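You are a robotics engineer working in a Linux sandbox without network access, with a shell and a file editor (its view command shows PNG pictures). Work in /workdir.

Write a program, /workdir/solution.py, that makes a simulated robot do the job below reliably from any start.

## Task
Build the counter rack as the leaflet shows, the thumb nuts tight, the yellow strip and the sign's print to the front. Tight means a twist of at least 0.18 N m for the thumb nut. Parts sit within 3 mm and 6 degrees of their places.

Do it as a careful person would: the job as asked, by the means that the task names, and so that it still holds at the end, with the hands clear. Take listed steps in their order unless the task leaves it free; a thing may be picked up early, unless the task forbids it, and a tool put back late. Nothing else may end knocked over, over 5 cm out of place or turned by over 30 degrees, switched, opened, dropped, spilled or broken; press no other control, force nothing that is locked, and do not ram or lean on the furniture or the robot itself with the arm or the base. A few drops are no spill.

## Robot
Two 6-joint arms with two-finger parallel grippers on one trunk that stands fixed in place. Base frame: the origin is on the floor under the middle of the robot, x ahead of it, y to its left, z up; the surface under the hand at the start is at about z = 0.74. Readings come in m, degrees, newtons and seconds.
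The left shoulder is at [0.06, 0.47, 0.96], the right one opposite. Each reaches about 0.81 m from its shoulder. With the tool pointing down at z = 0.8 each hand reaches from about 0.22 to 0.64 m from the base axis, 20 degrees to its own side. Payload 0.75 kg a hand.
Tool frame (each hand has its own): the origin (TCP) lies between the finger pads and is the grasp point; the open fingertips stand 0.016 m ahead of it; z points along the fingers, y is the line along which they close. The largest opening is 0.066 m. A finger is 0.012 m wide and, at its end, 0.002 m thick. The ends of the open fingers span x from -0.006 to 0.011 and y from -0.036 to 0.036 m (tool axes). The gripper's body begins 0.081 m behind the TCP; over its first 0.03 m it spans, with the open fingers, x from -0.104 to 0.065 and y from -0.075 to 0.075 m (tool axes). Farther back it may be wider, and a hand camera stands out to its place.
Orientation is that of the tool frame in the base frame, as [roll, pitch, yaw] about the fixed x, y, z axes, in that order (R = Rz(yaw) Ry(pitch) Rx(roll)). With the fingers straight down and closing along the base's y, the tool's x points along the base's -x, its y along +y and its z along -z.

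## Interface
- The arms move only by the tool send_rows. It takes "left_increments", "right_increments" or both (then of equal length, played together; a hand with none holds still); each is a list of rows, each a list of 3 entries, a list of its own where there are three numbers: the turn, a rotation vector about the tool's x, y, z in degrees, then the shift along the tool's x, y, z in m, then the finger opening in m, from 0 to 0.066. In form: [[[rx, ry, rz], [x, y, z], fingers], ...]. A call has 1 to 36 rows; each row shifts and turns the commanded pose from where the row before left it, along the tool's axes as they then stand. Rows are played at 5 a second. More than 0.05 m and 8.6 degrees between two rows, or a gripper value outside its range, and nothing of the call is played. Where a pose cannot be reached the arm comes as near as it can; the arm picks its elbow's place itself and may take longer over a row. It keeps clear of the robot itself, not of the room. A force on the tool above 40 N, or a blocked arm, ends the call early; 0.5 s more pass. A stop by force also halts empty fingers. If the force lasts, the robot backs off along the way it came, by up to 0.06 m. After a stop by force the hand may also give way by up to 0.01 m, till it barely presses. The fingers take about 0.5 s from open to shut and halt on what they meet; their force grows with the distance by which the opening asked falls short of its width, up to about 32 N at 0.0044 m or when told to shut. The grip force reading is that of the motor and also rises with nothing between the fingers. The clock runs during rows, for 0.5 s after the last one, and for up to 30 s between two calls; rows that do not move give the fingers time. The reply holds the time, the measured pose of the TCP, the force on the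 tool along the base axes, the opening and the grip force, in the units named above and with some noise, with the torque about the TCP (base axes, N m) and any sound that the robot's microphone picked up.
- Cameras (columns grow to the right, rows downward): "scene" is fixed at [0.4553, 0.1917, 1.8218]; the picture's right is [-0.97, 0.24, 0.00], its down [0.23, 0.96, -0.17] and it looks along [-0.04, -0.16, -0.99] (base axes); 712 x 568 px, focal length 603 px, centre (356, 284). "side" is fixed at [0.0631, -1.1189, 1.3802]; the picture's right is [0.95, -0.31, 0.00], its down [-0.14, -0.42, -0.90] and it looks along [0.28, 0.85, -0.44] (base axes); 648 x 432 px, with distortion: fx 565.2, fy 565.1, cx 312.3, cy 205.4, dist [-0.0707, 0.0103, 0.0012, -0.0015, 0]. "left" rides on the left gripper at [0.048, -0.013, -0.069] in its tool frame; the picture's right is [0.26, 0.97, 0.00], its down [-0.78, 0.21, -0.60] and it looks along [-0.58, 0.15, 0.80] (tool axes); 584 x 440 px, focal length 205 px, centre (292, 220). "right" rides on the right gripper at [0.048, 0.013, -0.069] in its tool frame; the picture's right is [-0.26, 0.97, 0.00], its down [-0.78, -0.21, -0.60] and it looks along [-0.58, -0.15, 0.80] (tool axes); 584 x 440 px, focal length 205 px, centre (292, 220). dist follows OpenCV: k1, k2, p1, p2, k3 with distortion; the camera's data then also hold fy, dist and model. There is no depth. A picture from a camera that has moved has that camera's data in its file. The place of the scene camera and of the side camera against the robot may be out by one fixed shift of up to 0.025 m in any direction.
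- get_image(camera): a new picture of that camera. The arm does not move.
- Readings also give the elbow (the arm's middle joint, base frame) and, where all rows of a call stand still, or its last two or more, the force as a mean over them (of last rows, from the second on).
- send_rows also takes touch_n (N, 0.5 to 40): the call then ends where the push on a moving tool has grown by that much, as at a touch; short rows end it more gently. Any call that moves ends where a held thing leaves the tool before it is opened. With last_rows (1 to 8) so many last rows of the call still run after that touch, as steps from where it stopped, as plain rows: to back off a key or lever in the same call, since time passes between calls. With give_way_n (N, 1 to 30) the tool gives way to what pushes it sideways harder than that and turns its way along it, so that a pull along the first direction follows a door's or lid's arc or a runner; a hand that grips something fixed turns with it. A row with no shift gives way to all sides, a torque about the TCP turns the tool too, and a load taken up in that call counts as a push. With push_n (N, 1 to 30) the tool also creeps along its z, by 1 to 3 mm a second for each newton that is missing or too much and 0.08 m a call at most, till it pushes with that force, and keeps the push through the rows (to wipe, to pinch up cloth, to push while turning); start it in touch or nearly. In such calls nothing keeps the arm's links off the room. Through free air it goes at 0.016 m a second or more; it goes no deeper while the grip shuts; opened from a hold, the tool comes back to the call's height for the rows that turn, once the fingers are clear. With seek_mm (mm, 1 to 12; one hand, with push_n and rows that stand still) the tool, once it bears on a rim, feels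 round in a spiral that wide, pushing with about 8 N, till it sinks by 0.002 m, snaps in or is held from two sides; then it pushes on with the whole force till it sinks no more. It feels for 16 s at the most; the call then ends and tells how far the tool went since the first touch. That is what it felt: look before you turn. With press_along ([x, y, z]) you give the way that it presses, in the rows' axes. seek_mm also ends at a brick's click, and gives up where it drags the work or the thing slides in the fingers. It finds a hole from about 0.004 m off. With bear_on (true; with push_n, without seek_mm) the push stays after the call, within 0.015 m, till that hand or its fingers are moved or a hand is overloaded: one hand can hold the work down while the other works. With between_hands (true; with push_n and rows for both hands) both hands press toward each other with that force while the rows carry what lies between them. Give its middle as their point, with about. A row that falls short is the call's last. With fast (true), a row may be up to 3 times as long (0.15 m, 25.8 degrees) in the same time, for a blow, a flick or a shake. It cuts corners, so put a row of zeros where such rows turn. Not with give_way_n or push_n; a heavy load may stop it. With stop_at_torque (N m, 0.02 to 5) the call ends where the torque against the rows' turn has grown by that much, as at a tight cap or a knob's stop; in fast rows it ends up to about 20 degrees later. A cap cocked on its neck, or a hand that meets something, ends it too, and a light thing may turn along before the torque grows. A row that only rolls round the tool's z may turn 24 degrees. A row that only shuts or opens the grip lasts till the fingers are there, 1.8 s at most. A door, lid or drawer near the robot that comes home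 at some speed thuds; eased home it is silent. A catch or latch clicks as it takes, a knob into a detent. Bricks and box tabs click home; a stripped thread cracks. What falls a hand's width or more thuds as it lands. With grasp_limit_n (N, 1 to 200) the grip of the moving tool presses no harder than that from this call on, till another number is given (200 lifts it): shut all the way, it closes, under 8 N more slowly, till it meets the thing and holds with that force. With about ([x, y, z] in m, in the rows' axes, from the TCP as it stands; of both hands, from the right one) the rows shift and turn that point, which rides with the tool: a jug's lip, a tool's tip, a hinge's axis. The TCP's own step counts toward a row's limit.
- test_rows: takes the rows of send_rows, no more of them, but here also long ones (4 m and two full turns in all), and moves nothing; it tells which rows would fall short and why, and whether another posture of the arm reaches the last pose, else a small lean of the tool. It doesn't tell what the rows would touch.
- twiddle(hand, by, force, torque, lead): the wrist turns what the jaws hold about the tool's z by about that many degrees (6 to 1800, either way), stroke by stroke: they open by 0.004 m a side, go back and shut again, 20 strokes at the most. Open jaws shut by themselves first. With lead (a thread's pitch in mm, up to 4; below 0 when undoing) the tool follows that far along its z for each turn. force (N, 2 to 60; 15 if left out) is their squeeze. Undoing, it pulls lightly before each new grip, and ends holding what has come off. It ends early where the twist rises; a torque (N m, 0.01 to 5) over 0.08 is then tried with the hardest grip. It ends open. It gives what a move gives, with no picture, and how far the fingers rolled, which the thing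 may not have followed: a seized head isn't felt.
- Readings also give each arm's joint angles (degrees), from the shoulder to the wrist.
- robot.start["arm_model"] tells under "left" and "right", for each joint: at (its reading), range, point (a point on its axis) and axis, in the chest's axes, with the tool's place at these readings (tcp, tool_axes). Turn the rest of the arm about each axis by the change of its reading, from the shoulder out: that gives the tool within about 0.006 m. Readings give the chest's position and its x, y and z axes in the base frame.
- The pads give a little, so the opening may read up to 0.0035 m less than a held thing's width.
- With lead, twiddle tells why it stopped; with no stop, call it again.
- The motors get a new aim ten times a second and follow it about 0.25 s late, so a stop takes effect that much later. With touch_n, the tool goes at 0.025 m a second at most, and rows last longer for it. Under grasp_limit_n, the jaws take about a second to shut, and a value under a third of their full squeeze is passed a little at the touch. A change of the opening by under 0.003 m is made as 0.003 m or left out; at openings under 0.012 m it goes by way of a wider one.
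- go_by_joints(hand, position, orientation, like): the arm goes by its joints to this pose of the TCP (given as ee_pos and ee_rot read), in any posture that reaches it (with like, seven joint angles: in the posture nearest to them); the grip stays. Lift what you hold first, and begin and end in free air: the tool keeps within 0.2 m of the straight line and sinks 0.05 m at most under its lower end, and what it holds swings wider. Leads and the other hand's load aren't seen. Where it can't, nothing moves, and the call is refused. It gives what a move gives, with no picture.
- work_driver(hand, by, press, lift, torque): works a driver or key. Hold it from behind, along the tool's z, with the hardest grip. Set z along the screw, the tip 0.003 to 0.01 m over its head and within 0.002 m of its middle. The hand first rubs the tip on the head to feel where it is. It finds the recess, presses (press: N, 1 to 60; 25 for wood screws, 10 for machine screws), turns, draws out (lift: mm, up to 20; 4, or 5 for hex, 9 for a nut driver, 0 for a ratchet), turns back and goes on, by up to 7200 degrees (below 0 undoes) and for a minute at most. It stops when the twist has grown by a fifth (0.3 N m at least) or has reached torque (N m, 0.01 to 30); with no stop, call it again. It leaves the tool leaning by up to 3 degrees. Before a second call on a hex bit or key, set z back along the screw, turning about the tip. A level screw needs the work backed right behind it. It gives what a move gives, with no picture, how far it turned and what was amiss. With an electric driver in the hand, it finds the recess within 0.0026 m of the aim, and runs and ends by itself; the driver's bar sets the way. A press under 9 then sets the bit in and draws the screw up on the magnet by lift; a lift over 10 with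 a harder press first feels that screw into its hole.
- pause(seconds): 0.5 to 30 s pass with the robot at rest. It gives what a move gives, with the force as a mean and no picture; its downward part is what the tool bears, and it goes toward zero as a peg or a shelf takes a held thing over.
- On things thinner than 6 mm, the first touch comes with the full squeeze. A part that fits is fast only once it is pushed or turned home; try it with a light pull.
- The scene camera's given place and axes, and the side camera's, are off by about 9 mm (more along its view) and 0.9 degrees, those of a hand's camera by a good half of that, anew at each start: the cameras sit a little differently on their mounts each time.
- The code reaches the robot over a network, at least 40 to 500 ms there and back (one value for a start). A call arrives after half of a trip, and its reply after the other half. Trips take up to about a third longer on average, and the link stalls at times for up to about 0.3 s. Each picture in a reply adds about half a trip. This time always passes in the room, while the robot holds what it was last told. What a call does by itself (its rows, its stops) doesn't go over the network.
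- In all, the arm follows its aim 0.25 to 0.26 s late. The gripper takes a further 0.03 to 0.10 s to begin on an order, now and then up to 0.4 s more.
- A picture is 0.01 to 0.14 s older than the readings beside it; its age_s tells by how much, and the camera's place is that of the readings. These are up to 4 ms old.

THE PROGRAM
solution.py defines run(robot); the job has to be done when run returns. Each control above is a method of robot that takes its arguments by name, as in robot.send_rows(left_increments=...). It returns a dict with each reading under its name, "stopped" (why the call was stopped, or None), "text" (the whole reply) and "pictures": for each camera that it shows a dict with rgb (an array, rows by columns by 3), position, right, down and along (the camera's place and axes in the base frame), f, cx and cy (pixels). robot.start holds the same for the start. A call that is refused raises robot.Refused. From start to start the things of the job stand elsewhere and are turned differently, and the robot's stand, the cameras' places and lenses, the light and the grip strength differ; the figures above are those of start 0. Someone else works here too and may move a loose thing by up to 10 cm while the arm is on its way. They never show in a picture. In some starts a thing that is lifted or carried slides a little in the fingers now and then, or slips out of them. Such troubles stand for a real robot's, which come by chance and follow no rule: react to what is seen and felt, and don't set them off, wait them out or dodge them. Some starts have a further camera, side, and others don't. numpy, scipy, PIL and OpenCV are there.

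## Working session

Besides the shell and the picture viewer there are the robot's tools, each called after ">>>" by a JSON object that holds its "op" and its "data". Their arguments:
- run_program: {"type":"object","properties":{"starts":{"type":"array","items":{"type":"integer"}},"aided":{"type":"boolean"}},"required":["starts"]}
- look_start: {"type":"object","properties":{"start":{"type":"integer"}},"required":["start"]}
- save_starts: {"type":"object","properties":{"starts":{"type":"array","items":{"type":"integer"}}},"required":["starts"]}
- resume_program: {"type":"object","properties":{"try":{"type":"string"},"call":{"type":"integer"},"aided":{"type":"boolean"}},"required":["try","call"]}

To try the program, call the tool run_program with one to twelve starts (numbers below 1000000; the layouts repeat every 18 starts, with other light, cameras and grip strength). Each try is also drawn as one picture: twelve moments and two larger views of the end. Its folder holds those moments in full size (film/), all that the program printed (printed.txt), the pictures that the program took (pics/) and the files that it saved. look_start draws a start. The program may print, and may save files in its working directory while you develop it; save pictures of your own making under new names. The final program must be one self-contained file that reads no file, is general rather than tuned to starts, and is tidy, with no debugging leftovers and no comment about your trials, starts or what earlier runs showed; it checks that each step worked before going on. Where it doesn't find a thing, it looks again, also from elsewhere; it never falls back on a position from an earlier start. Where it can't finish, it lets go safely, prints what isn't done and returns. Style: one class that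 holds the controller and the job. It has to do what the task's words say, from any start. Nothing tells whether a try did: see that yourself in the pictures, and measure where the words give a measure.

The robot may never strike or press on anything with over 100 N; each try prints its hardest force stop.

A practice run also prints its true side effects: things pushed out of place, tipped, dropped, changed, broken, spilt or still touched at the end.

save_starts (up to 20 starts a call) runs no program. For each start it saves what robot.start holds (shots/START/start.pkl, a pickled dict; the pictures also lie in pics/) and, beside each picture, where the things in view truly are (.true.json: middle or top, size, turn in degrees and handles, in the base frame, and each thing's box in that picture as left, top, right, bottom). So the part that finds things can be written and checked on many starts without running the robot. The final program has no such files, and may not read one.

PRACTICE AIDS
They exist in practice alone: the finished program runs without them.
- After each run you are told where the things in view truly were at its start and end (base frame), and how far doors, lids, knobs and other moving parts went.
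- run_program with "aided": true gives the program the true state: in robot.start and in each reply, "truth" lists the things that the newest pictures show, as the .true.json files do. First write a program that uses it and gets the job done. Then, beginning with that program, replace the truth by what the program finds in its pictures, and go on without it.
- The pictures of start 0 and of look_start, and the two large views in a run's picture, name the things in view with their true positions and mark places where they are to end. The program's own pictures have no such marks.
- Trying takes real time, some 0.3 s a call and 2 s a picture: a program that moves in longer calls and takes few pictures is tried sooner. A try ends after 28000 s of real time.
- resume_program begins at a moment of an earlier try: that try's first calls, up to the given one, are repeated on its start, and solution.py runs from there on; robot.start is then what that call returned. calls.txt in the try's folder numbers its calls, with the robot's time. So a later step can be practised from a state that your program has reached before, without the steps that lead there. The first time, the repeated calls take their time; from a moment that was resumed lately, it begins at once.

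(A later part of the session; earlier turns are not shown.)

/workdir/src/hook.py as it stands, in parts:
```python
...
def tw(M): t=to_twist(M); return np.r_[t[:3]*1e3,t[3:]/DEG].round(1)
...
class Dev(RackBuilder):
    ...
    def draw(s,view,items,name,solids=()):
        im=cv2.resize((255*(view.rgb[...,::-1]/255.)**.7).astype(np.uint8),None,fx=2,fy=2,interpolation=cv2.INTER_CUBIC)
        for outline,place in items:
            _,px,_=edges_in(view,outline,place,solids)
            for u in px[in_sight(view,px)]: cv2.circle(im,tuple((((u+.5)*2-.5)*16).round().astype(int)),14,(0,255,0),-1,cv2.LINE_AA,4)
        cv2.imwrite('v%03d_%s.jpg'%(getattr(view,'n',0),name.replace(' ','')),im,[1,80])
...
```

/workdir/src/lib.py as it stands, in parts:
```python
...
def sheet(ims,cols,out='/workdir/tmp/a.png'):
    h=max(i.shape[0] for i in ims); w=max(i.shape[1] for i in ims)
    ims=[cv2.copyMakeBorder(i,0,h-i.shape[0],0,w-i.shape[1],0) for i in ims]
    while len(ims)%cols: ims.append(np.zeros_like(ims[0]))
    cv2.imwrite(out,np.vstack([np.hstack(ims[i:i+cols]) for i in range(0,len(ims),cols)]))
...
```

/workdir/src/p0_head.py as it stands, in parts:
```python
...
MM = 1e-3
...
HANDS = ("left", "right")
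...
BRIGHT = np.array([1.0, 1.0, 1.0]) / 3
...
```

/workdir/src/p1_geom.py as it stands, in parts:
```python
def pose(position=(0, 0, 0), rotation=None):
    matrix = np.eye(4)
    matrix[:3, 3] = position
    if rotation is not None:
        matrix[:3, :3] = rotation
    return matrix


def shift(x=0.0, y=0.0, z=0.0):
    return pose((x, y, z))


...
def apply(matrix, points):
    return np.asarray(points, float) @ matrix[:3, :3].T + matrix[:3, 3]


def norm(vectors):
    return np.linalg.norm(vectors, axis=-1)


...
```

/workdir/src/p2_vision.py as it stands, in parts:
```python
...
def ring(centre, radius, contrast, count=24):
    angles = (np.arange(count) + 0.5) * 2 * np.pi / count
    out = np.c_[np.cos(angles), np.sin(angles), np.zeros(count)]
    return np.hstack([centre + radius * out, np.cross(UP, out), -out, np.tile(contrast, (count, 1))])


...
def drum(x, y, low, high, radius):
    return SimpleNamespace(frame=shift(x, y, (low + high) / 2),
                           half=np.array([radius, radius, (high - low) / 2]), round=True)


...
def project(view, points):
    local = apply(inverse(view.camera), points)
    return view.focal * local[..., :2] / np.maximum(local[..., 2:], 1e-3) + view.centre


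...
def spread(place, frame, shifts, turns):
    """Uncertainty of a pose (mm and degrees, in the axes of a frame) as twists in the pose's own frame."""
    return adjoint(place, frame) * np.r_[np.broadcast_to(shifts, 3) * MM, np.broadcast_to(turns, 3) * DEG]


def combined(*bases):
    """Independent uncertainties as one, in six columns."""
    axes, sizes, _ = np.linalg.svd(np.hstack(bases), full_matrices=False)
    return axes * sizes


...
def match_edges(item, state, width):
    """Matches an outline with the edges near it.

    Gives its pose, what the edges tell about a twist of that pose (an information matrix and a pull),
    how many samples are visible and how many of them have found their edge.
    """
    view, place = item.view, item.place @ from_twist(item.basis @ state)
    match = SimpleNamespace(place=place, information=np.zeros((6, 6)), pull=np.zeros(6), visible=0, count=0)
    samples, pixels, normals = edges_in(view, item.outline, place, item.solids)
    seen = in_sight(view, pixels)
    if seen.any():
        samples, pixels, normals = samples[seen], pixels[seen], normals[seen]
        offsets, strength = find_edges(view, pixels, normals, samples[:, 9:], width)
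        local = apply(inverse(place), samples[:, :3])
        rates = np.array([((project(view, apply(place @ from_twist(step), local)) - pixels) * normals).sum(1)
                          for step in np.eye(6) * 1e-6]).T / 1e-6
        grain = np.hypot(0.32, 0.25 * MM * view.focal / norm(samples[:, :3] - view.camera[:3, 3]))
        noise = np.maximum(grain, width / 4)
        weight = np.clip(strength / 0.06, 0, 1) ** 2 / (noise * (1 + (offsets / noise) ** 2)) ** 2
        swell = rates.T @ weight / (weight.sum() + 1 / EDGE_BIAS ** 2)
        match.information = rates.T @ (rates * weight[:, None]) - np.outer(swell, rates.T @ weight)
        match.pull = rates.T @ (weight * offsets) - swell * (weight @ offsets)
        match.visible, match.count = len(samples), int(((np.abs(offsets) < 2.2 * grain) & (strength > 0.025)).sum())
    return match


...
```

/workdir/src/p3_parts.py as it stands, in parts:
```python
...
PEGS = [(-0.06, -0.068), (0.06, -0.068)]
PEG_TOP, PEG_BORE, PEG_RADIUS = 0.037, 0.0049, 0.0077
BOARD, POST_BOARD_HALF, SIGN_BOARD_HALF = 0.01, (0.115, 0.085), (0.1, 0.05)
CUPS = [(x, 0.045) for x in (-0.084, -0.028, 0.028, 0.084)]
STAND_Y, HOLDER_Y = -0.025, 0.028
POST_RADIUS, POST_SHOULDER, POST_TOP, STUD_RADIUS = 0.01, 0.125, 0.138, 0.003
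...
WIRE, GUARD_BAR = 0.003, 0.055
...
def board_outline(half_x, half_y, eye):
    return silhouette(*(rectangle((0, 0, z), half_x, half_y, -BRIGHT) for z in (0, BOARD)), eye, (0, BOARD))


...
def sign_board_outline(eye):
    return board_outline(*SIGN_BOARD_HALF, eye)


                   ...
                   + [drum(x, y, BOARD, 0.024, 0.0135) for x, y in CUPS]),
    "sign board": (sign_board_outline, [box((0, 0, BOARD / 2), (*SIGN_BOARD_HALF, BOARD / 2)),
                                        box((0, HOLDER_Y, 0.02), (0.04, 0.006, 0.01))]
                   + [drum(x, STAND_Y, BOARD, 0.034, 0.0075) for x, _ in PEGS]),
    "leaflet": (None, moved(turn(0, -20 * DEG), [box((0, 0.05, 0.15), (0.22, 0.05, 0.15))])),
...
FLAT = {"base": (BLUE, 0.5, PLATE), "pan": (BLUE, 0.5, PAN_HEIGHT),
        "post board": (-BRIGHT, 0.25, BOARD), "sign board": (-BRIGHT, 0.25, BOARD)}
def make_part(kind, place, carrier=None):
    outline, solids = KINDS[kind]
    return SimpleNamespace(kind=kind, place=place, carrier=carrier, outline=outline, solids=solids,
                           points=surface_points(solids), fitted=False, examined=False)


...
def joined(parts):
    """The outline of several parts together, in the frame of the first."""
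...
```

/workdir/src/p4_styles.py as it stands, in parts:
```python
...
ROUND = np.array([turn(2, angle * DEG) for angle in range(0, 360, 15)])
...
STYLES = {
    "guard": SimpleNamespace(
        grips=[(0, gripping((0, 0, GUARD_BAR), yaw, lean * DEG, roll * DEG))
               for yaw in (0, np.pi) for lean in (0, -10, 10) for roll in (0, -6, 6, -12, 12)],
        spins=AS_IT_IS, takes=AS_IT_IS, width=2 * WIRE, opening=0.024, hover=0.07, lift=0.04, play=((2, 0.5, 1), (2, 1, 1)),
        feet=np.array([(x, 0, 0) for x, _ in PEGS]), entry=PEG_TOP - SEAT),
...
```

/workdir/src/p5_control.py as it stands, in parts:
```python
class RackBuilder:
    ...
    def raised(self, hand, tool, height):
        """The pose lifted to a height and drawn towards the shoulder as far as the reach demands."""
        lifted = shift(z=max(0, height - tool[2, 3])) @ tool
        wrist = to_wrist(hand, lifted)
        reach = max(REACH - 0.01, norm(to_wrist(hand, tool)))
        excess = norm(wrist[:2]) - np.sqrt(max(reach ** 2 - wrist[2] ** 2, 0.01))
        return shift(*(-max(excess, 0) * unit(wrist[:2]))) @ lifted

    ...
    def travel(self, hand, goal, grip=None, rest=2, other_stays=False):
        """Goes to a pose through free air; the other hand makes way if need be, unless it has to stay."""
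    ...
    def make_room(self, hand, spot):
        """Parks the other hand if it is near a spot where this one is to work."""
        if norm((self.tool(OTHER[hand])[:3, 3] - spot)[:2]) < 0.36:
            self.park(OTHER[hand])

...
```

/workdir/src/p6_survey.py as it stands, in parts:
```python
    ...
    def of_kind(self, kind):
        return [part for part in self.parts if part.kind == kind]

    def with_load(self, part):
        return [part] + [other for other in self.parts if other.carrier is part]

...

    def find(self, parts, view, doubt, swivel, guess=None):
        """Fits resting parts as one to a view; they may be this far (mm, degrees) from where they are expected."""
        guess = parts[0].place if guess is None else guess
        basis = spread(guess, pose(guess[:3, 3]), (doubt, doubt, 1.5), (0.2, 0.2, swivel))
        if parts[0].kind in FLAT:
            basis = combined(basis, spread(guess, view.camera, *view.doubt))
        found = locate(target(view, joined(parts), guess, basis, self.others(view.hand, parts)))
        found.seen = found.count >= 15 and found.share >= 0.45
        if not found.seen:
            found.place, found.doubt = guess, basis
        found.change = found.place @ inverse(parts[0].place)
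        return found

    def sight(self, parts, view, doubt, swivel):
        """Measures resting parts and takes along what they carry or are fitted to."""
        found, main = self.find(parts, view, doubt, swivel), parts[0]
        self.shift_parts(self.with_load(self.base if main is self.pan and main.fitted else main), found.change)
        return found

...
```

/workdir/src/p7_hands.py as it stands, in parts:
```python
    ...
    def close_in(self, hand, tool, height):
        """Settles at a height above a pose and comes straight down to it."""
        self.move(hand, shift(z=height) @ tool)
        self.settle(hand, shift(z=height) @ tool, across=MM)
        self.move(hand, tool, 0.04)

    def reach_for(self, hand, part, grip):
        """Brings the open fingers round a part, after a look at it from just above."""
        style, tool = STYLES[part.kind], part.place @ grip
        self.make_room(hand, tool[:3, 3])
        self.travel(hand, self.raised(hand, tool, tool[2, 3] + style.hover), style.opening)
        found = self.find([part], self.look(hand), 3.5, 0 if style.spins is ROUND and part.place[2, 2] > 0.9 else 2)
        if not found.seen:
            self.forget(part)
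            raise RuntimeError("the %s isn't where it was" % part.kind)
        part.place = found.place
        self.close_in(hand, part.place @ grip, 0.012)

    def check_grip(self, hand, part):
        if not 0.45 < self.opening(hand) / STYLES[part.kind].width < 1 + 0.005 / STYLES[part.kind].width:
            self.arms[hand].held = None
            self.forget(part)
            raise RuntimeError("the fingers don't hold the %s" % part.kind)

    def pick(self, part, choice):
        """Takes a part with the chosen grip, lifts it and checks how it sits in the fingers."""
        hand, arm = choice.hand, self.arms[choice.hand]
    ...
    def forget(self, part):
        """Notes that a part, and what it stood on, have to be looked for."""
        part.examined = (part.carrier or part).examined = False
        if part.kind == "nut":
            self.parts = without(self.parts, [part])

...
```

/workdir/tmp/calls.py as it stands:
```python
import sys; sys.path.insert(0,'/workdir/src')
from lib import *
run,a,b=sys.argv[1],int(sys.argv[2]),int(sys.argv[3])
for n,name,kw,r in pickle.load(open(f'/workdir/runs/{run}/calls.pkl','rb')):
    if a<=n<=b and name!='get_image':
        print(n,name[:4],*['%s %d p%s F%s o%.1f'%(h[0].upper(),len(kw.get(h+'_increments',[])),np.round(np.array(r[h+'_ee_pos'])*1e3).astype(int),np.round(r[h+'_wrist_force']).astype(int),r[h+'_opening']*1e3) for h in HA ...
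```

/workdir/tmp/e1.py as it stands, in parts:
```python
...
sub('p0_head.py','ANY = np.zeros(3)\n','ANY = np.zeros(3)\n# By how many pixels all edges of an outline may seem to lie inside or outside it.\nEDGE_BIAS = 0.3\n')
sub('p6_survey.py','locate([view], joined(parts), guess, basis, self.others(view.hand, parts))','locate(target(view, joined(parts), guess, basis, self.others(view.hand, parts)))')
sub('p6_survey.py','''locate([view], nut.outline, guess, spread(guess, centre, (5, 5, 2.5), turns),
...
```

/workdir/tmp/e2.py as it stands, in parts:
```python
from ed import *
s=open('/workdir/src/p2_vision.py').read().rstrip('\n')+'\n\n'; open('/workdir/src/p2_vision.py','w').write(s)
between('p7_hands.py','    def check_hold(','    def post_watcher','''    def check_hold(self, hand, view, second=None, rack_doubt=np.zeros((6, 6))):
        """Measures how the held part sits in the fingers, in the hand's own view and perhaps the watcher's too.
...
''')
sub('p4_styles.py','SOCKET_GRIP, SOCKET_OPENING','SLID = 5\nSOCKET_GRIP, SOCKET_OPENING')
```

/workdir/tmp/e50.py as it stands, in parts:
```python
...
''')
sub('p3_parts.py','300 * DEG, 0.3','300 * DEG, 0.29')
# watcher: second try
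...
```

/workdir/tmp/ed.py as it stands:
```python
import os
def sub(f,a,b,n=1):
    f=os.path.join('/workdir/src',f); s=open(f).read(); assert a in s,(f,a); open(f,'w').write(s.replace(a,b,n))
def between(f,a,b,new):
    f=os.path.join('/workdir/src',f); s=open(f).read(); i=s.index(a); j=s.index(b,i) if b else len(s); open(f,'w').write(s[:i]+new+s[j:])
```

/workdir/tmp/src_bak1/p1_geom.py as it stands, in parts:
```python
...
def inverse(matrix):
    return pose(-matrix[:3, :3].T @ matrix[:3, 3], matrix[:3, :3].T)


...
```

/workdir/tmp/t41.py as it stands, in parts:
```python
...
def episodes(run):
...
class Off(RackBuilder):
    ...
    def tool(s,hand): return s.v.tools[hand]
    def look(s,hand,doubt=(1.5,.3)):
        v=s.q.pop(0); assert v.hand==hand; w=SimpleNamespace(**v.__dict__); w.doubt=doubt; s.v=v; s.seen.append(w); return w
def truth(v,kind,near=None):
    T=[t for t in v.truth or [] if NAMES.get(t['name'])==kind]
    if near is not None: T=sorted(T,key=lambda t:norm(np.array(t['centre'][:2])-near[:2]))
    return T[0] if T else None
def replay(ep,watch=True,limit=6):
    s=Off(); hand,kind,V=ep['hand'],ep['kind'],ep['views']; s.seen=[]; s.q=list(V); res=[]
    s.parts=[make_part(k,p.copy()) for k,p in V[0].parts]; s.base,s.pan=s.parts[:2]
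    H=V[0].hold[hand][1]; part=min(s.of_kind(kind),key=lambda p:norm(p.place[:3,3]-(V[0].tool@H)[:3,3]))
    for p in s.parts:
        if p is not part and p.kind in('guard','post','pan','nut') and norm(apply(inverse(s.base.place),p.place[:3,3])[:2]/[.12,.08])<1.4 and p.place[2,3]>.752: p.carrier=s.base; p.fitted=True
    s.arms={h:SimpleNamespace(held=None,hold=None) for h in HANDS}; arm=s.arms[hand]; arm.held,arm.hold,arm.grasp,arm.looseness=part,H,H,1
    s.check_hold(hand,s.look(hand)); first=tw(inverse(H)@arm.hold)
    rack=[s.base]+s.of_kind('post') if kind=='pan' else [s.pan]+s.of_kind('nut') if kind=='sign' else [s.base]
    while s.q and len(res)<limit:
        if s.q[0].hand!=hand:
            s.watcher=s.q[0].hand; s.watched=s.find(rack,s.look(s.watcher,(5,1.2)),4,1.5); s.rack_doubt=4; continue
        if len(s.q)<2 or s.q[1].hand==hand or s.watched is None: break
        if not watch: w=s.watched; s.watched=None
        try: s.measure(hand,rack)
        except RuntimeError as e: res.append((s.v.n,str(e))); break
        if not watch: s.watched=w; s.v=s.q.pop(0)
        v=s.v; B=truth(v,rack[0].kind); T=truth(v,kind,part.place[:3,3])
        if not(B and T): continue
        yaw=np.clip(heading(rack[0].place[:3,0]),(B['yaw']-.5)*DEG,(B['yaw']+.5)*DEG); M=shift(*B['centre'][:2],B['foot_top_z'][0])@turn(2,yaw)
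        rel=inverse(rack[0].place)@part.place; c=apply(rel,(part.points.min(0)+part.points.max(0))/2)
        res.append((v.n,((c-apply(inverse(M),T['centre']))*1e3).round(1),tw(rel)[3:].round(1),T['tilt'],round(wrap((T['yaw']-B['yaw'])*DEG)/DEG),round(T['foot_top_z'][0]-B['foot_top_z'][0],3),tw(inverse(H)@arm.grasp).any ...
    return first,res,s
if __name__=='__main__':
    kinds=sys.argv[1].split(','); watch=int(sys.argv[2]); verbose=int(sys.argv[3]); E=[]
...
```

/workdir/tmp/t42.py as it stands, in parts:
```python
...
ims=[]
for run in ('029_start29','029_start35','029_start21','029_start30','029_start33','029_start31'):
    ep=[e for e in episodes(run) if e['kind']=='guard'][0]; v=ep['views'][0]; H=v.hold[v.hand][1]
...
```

View /workdir/tmp/a.png

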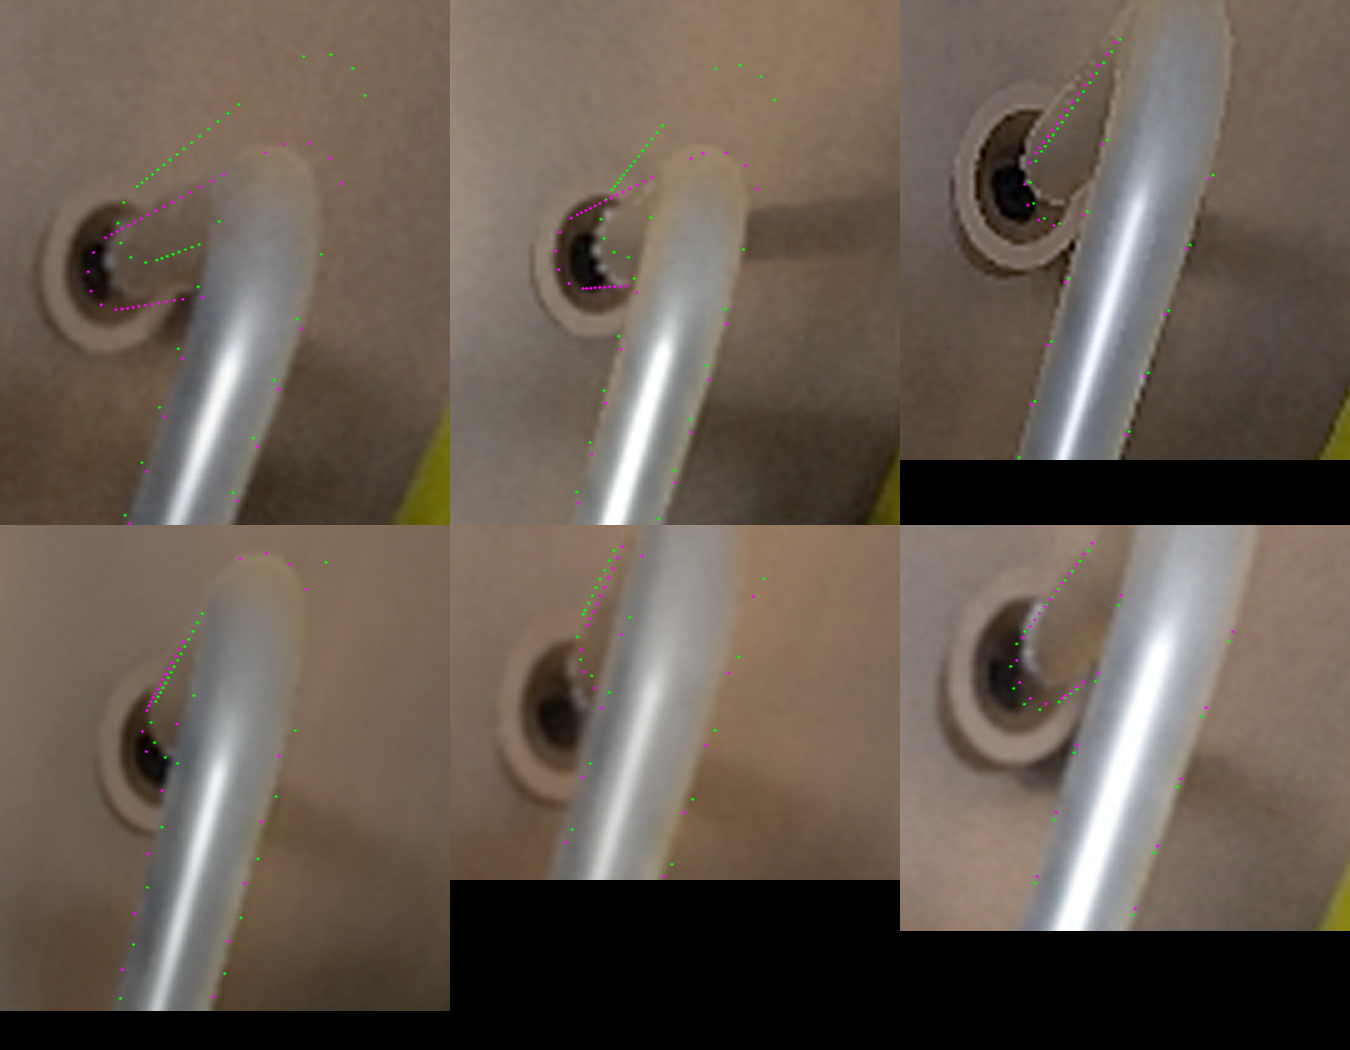

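```bash
cd /workdir/tmp; cat > e3.py <<'E'
from ed import *
sub('p2_vision.py','''        weight = np.clip(strength / 0.06, 0, 1) ** 2 / (noise * (1 + (offsets / noise) ** 2)) ** 2
''','''        length = np.minimum(norm(project(view, samples[:, :3] + 2 * MM * samples[:, 3:6]) - pixels) / 1.5, 1)
        weight = length * np.clip(strength / 0.06, 0, 1) ** 2 / (noise * (1 + (offsets / noise) ** 2)) ** 2
''')
sub('p3_parts.py','''    return board_outline(*SIGN_BOARD_HALF, eye)
''','''    bores = [ring((x, STAND_Y, STAND_TOP), PEG_BORE, -BRIGHT, 16) for x, _ in PEGS if norm(eye) < 0.4]
    return np.vstack([board_outline(*SIGN_BOARD_HALF, eye), *bores])
''')
sub('p3_parts.py','STAND_Y, HOLDER_Y = -0.025, 0.028','STAND_Y, STAND_TOP, HOLDER_Y = -0.025, 0.034, 0.028')
sub('p3_parts.py','drum(x, STAND_Y, BOARD, 0.034, 0.0075)','drum(x, STAND_Y, BOARD, STAND_TOP, PEG_RADIUS)')
E
python3 e3.py; cat > t43.py <<'E'
import sys; sys.argv=['']
exec(open('t41.py').read().split("if __name__")[0])
ims=[]
for run in ('029_start29','029_start35','029_start21','029_start30','029_start33','029_start31'):
    ep=[e for e in episodes(run) if e['kind']=='guard'][0]; v=ep['before']; s=Off(); s.v=v
    s.parts=[make_part(k,p.copy()) for k,p in v.parts]; s.arms={h:SimpleNamespace(held=None,hold=None) for h in HANDS}
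    B,G,S=[s.of_kind(k)[0] for k in('sign board','guard','sign')]
    old=dict(ep['views'][0].parts)['guard']
    f=s.find([B,G,S],v,3.5,2); g=f.change@G.place
    f2=s.find([G],v,3.5,2)
    print(run,f.count,round(f.share,2),tw(inverse(G.place)@g),'alone',tw(inverse(G.place)@f2.place),'old',tw(inverse(G.place)@old))
    u=project(v,g[:3,3]); b=(u[0]-110,u[1]-130,u[0]+110,u[1]+100)
    ims.append(draw(v,[(joined([B,G,S]),f.place)],2.5,b,gamma=.7))
sheet(ims,3)
E
python3 t43.py
```

```text
029_start29 189 0.73 [-0.82 -0.77  0.93 -0.01  0.44  0.18] alone [-3.89 -0.52 -0.84 -0.01 -0.01  0.33] old [-3.61 -0.51 -1.4  -0.01 -0.    0.35]
029_start35 184 0.72 [-2.31 -2.61  1.16  0.05  0.31  0.29] alone [-2.91 -1.7  -0.01  0.03 -0.02  1.26] old [-2.83 -1.61 -0.16  0.05 -0.03  1.3 ]
029_start21 200 0.74 [-0.62  3.34  1.49  0.33  0.68 -0.3 ] alone [ 0.52  1.54  0.23 -0.01  0.   -0.13] old [ 0.55  2.08 -0.25 -0.    0.    0.64]
029_start30 178 0.7 [-2.06 -0.59 -0.72  0.25  0.31  0.17] alone [-1.19 -0.69  0.01  0.   -0.    0.42] old [-1.15 -0.24 -0.49  0.   -0.01  0.95]
029_start33 180 0.73 [ 1.59  1.28  0.65  0.5   0.31 -0.19] alone [-1.35  0.73  0.46 -0.03 -0.01 -0.05] old [-1.64  0.68  0.9  -0.05 -0.   -0.03]
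029_start31 180 0.71 [-1.7  -1.65  0.5   0.01  0.35 -0.1 ] alone [-0.7  -1.71  0.   -0.03  0.01  0.36] old [-0.84 -1.77 -0.18 -0.08  0.04  0.43]
```

View /workdir/tmp/a.png

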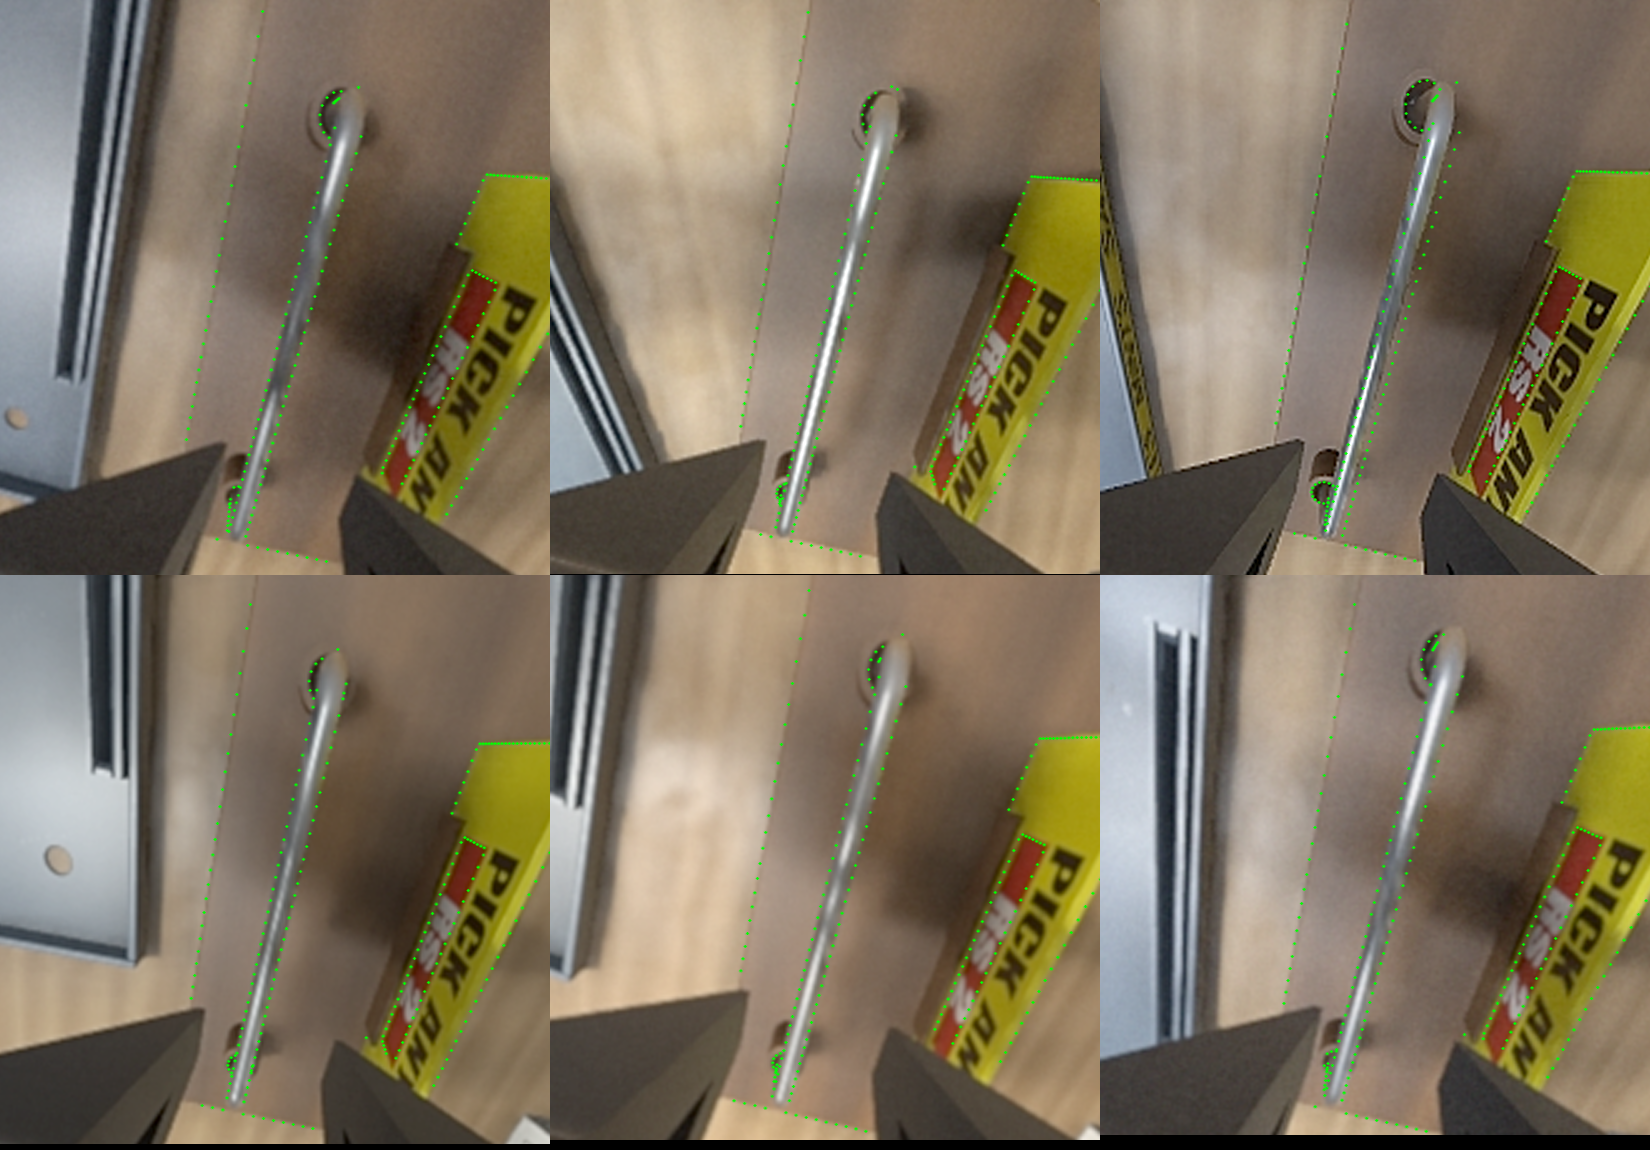

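```bash
cd /workdir/tmp; cat > t44.py <<'E'
import sys; sys.argv=['']
exec(open('t41.py').read().split("if __name__")[0])
for run in ('029_start29','029_start35','029_start21','029_start30','029_start33','029_start31'):
    ep=[e for e in episodes(run) if e['kind']=='guard'][0]; v=ep['before']; w=ep['views'][0]; H=w.hold[w.hand][1]
    old=dict(w.parts)['guard']; T0,T1=truth(v,'guard'),truth(w,'guard')
    R=old[:3,:3]; grip=old@inverse(H)
    print(run,'true move',((np.array(T1['centre'])-T0['centre'])@R*1e3).round(1),'tool move',(((w.tool@H)[:3,3]-old[:3,3])@R*1e3).round(1),'est-true',((old[:3,3]-T0['centre'])@R*1e3).round(1)[:2],T0['tilt'],T1['tilt'],T1['yaw']-T0['yaw'],'tool turn',tw(inverse(old)@w.tool@H)[3:],'H',tw(H))
E
python3 t44.py; python3 calls.py 029_start35 89 97 | cut -c1-260
```

```text
029_start29 true move [ 0.   0.7 41. ] tool move [-0.4  1.1 41. ] est-true [ -8.7 -10.1] 0 0 1.0 tool turn [ 0.28 -0.    0.14] H [  1.03   0.08  62.18  -0.01 179.8   -0.13]
029_start35 true move [ 0.1  3.  44. ] tool move [-1.7  2.1 43.2] est-true [-3.3  2.6] 0 0 1.0 tool turn [0.09 0.16 0.1 ] H [   3.15   -0.12   65.05    0.01 -179.78   -0.19]
029_start21 true move [ 0.8  1.9 43. ] tool move [ 0.8 -0.1 42.9] est-true [ 3.1 13.4] 3 2 1.0 tool turn [ 0.1  -0.09 -0.2 ] H [   3.82    0.21   61.66    0.   -179.96    0.34]
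029_start30 true move [-1.1  1.7 44. ] tool move [-1.3  1.3 43.7] est-true [-2.2  5.1] 0 1 1.0 tool turn [0.14 0.02 0.41] H [  1.91  -0.23  62.6   -0.07 179.87   0.37]
029_start33 true move [-0.8  0.7 43. ] tool move [-1.2  0.4 42.4] est-true [-1.3 -1.9] 0 0 1.0 tool turn [ 0.2  -0.06 -0.2 ] H [  3.     0.08  61.27  -0.12 179.98  -0.13]
029_start31 true move [ 1.   0.7 44. ] tool move [ 1.2  1.4 44.1] est-true [-5.  -7.2] 0 1 0.0 tool turn [ 0.25 -0.06  0.15] H [   3.92   -0.26   63.18   -0.35 -179.98   -0.43]
89 send L 18 p[582 378 881] F[-20   2  -3] o24.1 
91 send L 7 p[582 382 822] F[ 5 -1  5] o24.1 
92 send L 10 p[581 379 822] F[ 6 -2  4] o24.1 
93 send L 10 p[582 380 826] F[5 0 5] o24.1 
94 send L 5 p[582 380 814] F[6 0 4] o24.1 
95 send L 2 p[582 380 813] F[ 6 -1  8] o5.2 
96 send L 7 p[584 381 857] F[-2  1 -6] o5.2 
```

```bash
cd /workdir/tmp; cat > e4.py <<'E'
from ed import *
between('p6_survey.py','    def find(self','        if parts[0].kind in FLAT','''    def find(self, parts, view, doubt, swivel, guess=None, sway=0):
        """Fits resting parts as one to a view; they may be this far (mm, degrees) from where they are expected."""
        guess = parts[0].place if guess is None else guess
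        basis = combined(spread(guess, pose(guess[:3, 3]), (doubt, doubt, 1.5), (0.2, 0.2, swivel)),
                         spread(guess, guess @ shift(z=0.012), 0, (sway, 0, 0)))
''')
between('p7_hands.py','    def reach_for','    def check_grip','''    def reach_for(self, hand, part, grip):
        """Brings the open fingers round a part, after a look at it from just above."""
        style, tool = STYLES[part.kind], part.place @ grip
        self.make_room(hand, tool[:3, 3])
        self.travel(hand, self.raised(hand, tool, tool[2, 3] + style.hover), style.opening)
        self.pinpoint(part, self.look(hand))
        self.close_in(hand, part.place @ grip, 0.012)

    def pinpoint(self, part, view):
        """Measures a part that is about to be gripped. The guard's shiny wire is measured along with its stand."""
        doubt, swivel = 3.5, 0 if STYLES[part.kind].spins is ROUND and part.place[2, 2] > 0.9 else 2
        if part is self.guard and part.carrier and self.sight(self.with_load(part.carrier), view, doubt, swivel).seen:
            doubt, swivel = 0.4, 0.4
        found = self.find([part], view, doubt, swivel, sway=2.5 * (part in (self.guard, self.sign)))
        if not found.seen:
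            self.forget(part)
            raise RuntimeError("the %s isn't where it was" % part.kind)
        part.place = found.place

''')
sub('p7_hands.py','sway=2.5 * (part in (self.guard, self.sign))','sway=2.5 * (part.kind in ("guard", "sign"))')
sub('p4_styles.py','play=((2, 0.5, 1), (2, 1, 1))','play=((2, 0.5, 1), (0.8, 1, 0.8))')
s=open('t41.py').read()
s=s.replace("""    s.arms={h:SimpleNamespace(held=None,hold=None) for h in HANDS}; arm""","""    if kind in('guard','sign'):
        t=Off(); v=t.v=ep['before']; t.parts=[make_part(k,p.copy()) for k,p in v.parts]; t.arms={h:SimpleNamespace(held=None,hold=None) for h in HANDS}
        B,t.guard,t.sign=[t.of_kind(k)[0] for k in('sign board','guard','sign')]; t.pan=t.parts[1]; t.sign.carrier=B
        if kind=='guard': t.guard.carrier=B
        p=t.of_kind(kind)[0]; t.pinpoint(p,v); g=(0,0,GUARD_BAR if kind=='guard' else .066); H2=H@inverse(part.place)@p.place; H=shift(y=apply(H,g)[1]-apply(H2,g)[1])@H2
    s.arms={h:SimpleNamespace(held=None,hold=None) for h in HANDS}; arm""")
open('t41.py','w').write(s)
E
python3 e4.py; python3 t41.py guard 1 1 > o1.txt & python3 t41.py guard 0 0; wait; cat o1.txt
```

```text
['guard'] 26 mean [0.86 0.17 0.75 0.2 ] rms [1.76 0.68 2.68 0.92] max [5.1 1.9 7.  2.6]
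029_start21 guard first [ 4.23  1.13 -0.19  1.43 -1.27  1.02]
    117 [-0.3 -0.4  0.3] [ 3.2 -0.7 -0.6] 1 0 0.069 False
    122 [ 1.2 -0.3  3.4] [ 0.6  0.  -0.1] 1 0 0.038 False
    126 [-1.2  0.  -6.4] [-0.5  0.   0.2] 1 0 0.016 True
029_start23 guard first [-0.04 -0.01  0.76 -0.35 -0.19  0.4 ]
    101 [1.  0.3 0.8] [-0.2 -0.2 -0.1] 0 0 0.067 False
    105 [ 0.   0.5 -0.6] [ 0.2 -0.3  0.4] 1 1 0.041 False
    109 [ 1.1  0.2 -0.6] [0.2 0.2 0.4] 0 1 0.016 False
029_start29 guard first [ 0.35  0.03  0.14 -0.03  0.41  0.35]
    140 [-0.  -0.3  5.9] [ 3.3  2.5 -0.2] 5 0 0.056 False
    145 [ 0.1 -0.8  4.2] [ 5.9  1.9 -1.8] 6 -3 0.035 False
    151 [-0.5  0.2  6.2] [ 8.2  1.5 -2.6] 9 -3 0.036 False
    155 [-0.9  0.2  7.2] [ 7.8  1.7 -2.3] 8 -2 0.037 False
029_start30 guard first [ 0.7   0.09 -0.11  0.2   0.39  0.73]
    102 [ 0.7  0.1 -0.1] [-1.1 -1.9 -0.2] 2 -1 0.071 False
    105 [ 0.7  0.4 -0.8] [-0.6 -1.5 -1.1] 2 -1 0.039 False
    108 [-0.2 -0.3  0.1] [ 0.3 -1.1 -1.3] 1 -2 0.042 False
    111 [-0.2  0.2 -1.8] [ 0.1 -1.1 -0.8] 1 -2 0.043 False
029_start31 guard first [-0.11  0.64  0.02  0.7  -0.02  0.45]
    141 [ 0.5 -0.3  0.8] [-0.1 -1.  -0.3] 1 0 0.067 False
    147 [-0.3 -0.7 -0.3] [-0.1 -0.8  0.2] 0 0 0.041 False
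    151 [ 0.5 -0.9 -0.4] [-1.6 -1.1 -0.7] 1 0 0.043 False
    155 [-0.1  0.6  0.2] [ 0.2  1.4 -0.2] 1 0 0.041 False
029_start33 guard first [ 0.09 -0.2  -0.1  -0.07 -0.07  0.03]
    103 [ 0.9  0.  -0. ] [-0.8  0.3  0.7] 1 1 0.068 False
    107 [ 0.8 -0.1 -2.9] [-0.8 -1.6  0.1] 2 0 0.04 False
    110 [ 0.9  0.2 -2.6] [-0.4 -0.7 -0.6] 1 0 0.046 False
    114 [ 0.8  0.7 -1.6] [-0.4 -0.2  0.1] 0 0 0.016 False
029_start35 guard first [ 1.53 -0.64 -0.07 -0.53 -0.29  0.53]
    102 [ 0.6 -0.2  0.5] [3.8 0.6 0.2] 3 0 0.068 False
    111 [ 0.5 -0.3  0. ] [ 2.7  0.5 -0.1] 3 0 0.041 False
    119 [ 0.4 -0.8  0.7] [4.7 1.7 0.4] 6 0 0.038 False
    123 [ 0.5 -0.4  0.8] [8.3 0.5 0.5] 8 1 0.042 False
['guard'] 26 mean [ 0.29 -0.08  0.5   0.08] rms [0.67 0.44 2.91 0.66] max [1.2 0.9 7.2 2.3]
```

```bash
cd /workdir/tmp; python3 t41.py post 1 1 > o1.txt & python3 t41.py pan,sign 1 1; wait; tail -1 o1.txt; awk '/^029/{r=$1} /^   /{ l=$0; gsub(/[][]/," "); if ($2>1.2||$2<-1.2||$3>1.2||$3<-1.2||$4>2.5||$4<-2.5) print r,l}' o1.txt
```

```text
029_start21 pan first [  1.72  -2.07 -12.31  -8.32   0.43   0.2 ]
    258 [ 0.1 -1.1 -1.4] [-4.7  1.2 -0. ] 5 0 0.165 False
    263 [ 1.1 -0.6 -0.5] [ 1.   0.1 -0.3] 1 0 0.158 False
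    268 [ 1.7 -0.9 -0.1] [ 0.5 -0.2  0. ] 0 0 0.156 False
    272 [ 1.9 -1.4  0.1] [ 0.1 -0.4  0.2] 0 1 0.141 False
029_start21 sign first [-0.31 -0.54  0.06 -0.56 -0.    0.14]
    678 [1.4 0.9 1.4] [ 0.6 -1.2  0. ] 2 1 0.08 False
    683 [ 1.5  1.6 -0.2] [-0.6  0.2  0.2] 1 1 0.026 False
    688 [ 1.9  3.1 -0.3] [0.6 0.6 0.2] 2 1 0.025 False
    695 [1.8 2.1 0.8] [0.1 0.6 1.2] 2 2 0.029 False
029_start23 pan first [-0.33 -0.05 -2.17 -2.    0.51  0.17]
    245 [-2.  -0.2  0.1] [-1.2  0.7  0.3] 1 0 0.176 False
    249 [0.6 0.8 0.4] [-0.6 -0.2 -0.2] 0 0 0.156 False
    252 [-0.5  1.   0.3] [-0.2 -0.6 -0.8] 1 -1 0.159 False
    258 [ 0.2  0.5 -0.5] [-0.4 -0.4 -0.5] 1 0 0.158 False
029_start23 sign first [-3.95 -5.13  1.42 -4.48 -0.55 -0.72]
    639 [1.7 1.2 0.5] [ 1.2 -0.6 -0.6] 2 0 0.083 True
    644 [1.3 0.2 1.4] [-1.6  0.6  0.4] 1 1 0.023 True
    649 [ 0.9 -0.6  2. ] [-1.2  0.2  0.8] 0 1 0.024 True
    653 [0.5 0.3 1.2] [ 0.6 -0.2  1. ] 1 1 0.026 True
029_start30 pan first [ 2.16 -0.32 -3.29 -1.12 -0.34  0.53]
    252 [-4.3 -1.5 -0.3] [-1.1 -0.5 -0.3] 1 -1 0.171 False
    258 [ 1.1 -0.7  0.2] [-0.  -0.5  0.2] 0 0 0.159 False
    262 [ 0.1 -0.8  0.4] [ 0.3  0.1 -0.2] 0 -1 0.157 False
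    265 [-0.  -0.  -0.7] [ 0.3  0.1 -0.3] 1 -1 0.157 False
029_start30 sign first [ 1.03 -2.11  0.47 -1.54 -0.75 -0.3 ]
    748 [ 2.9 -3.4  1.2] [ 0.1  4.4 -0.2] 6 0 0.074 False
    753 [ 1.2 -2.8  0.9] [-2.4 -0.4 -0.5] 3 1 0.024 False
    756 [ 4.5 -3.  -0.9] [-3.8  0.2  0.6] 1 1 0.027 False
    760 [ 1.7 -2.9  1.7] [-2.9  0.2 -0.1] 1 1 0.003 False
029_start31 pan first [ 1.   -0.63 -2.8  -1.45 -0.33 -0.04]
    323 [-2.2 -0.4 -1.4] [-1.4  0.7 -0. ] 1 0 0.173 False
    328 [-1.1 -0.5 -1.4] [-0.2 -0.9 -0.4] 1 0 0.157 False
    333 [-2.2  0.1 -2. ] [-0.   0.1  0.1] 0 0 0.161 False
    337 [-5.4  1.6 -4.6] [0.2 0.3 0.1] 0 0 0.141 False
029_start31 sign first [ 0.64 -0.95  0.54 -0.7  -0.69 -0.46]
    906 [ 1.3 -0.7  0. ] [-0.3  1.6 -0.9] 2 -1 0.07 False
    910 [ 0.9 -1.1  0.9] [-0.1  0.1  0.3] 0 0 0.025 False
    913 [-0.1 -0.5  0.4] [1.3 0.2 0.1] 1 0 0.028 False
    916 [ 0.4 -1.4  1.1] [ 1.9 -0.6  0. ] 2 0 0.028 False
029_start33 pan first [ 1.69 -0.53 -1.75 -0.56 -0.21  0.43]
    501 [-0.1  0.1 -0.3] [-1.7  1.   0.3] 2 0 0.174 False
    507 [-0.6  0.7 -0.7] [-0.3 -0.5  0.4] 0 0 0.159 False
    511 [-0.6  0.9  0.6] [-0.  -0.1 -0.3] 0 -1 0.157 False
    515 [-1.   0.8 -0.2] [-0.3 -0.2  0.1] 0 -1 0.158 False
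029_start33 sign first [-5.67 -4.16 -2.31 -3.65  1.09  0.29]
    970 [ 2.6 -1.8  1.2] [ 2.1 -2.3 -1. ] 2 0 0.083 False
    978 [ 1.1 -1.6  2.1] [ 0.   0.6 -0.1] 1 1 0.022 True
    983 [ 1.7 -4.   1.9] [ 1.6 -0.   1.4] 1 2 0.025 True
    989 [ 2.1 -4.6  1.9] [ 2.5 -0.3  1.1] 2 1 0.027 True
['pan', 'sign'] 40 mean [ 0.45 -0.52  0.18  0.13] rms [1.88 1.71 1.28 0.81] max [5.4 4.6 4.6 2.8]
```

```bash
cd /workdir/tmp; cat o1.txt | tail -5; cat > t45.py <<'E'
import sys; A=sys.argv[1:]; sys.argv=['']
exec(open('t41.py').read().split("if __name__")[0])
ims=[]; kind=A[0]
for a in A[1:]:
    run,k=a.split(':')[:2]; ep=[e for e in episodes('029_start'+run) if e['kind']==kind][int((a+':0').split(':')[2])]
    first,res,s=replay(ep,1,int(k)); print(res[-1]); part=s.arms[ep['hand']].held
    rack=[s.base]+s.of_kind('post') if kind=='pan' else [s.pan]+s.of_kind('nut') if kind=='sign' else [s.base]
    for v in s.seen[-2:]:
        u=project(v,apply(part.place,(0,0,.02))); r=130 if v.hand==ep['hand'] else 100; b=(u[0]-r,u[1]-r*1.1,u[0]+r,u[1]+r*.6)
        ims.append(draw(v,[(joined(rack),rack[0].place),(part.outline,part.place)],380/r,b,gamma=.7))
sheet(ims,2)
E
python3 t45.py sign 30:2 33:3
```

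```text
(753, array([ 1.2, -2.8,  0.9]), array([-2.4, -0.4, -0.5]), 3, 1, 0.024, np.False_)
(983, array([ 1.7, -4. ,  1.9]), array([ 1.6, -0. ,  1.4]), 1, 2, 0.025, np.True_)
```

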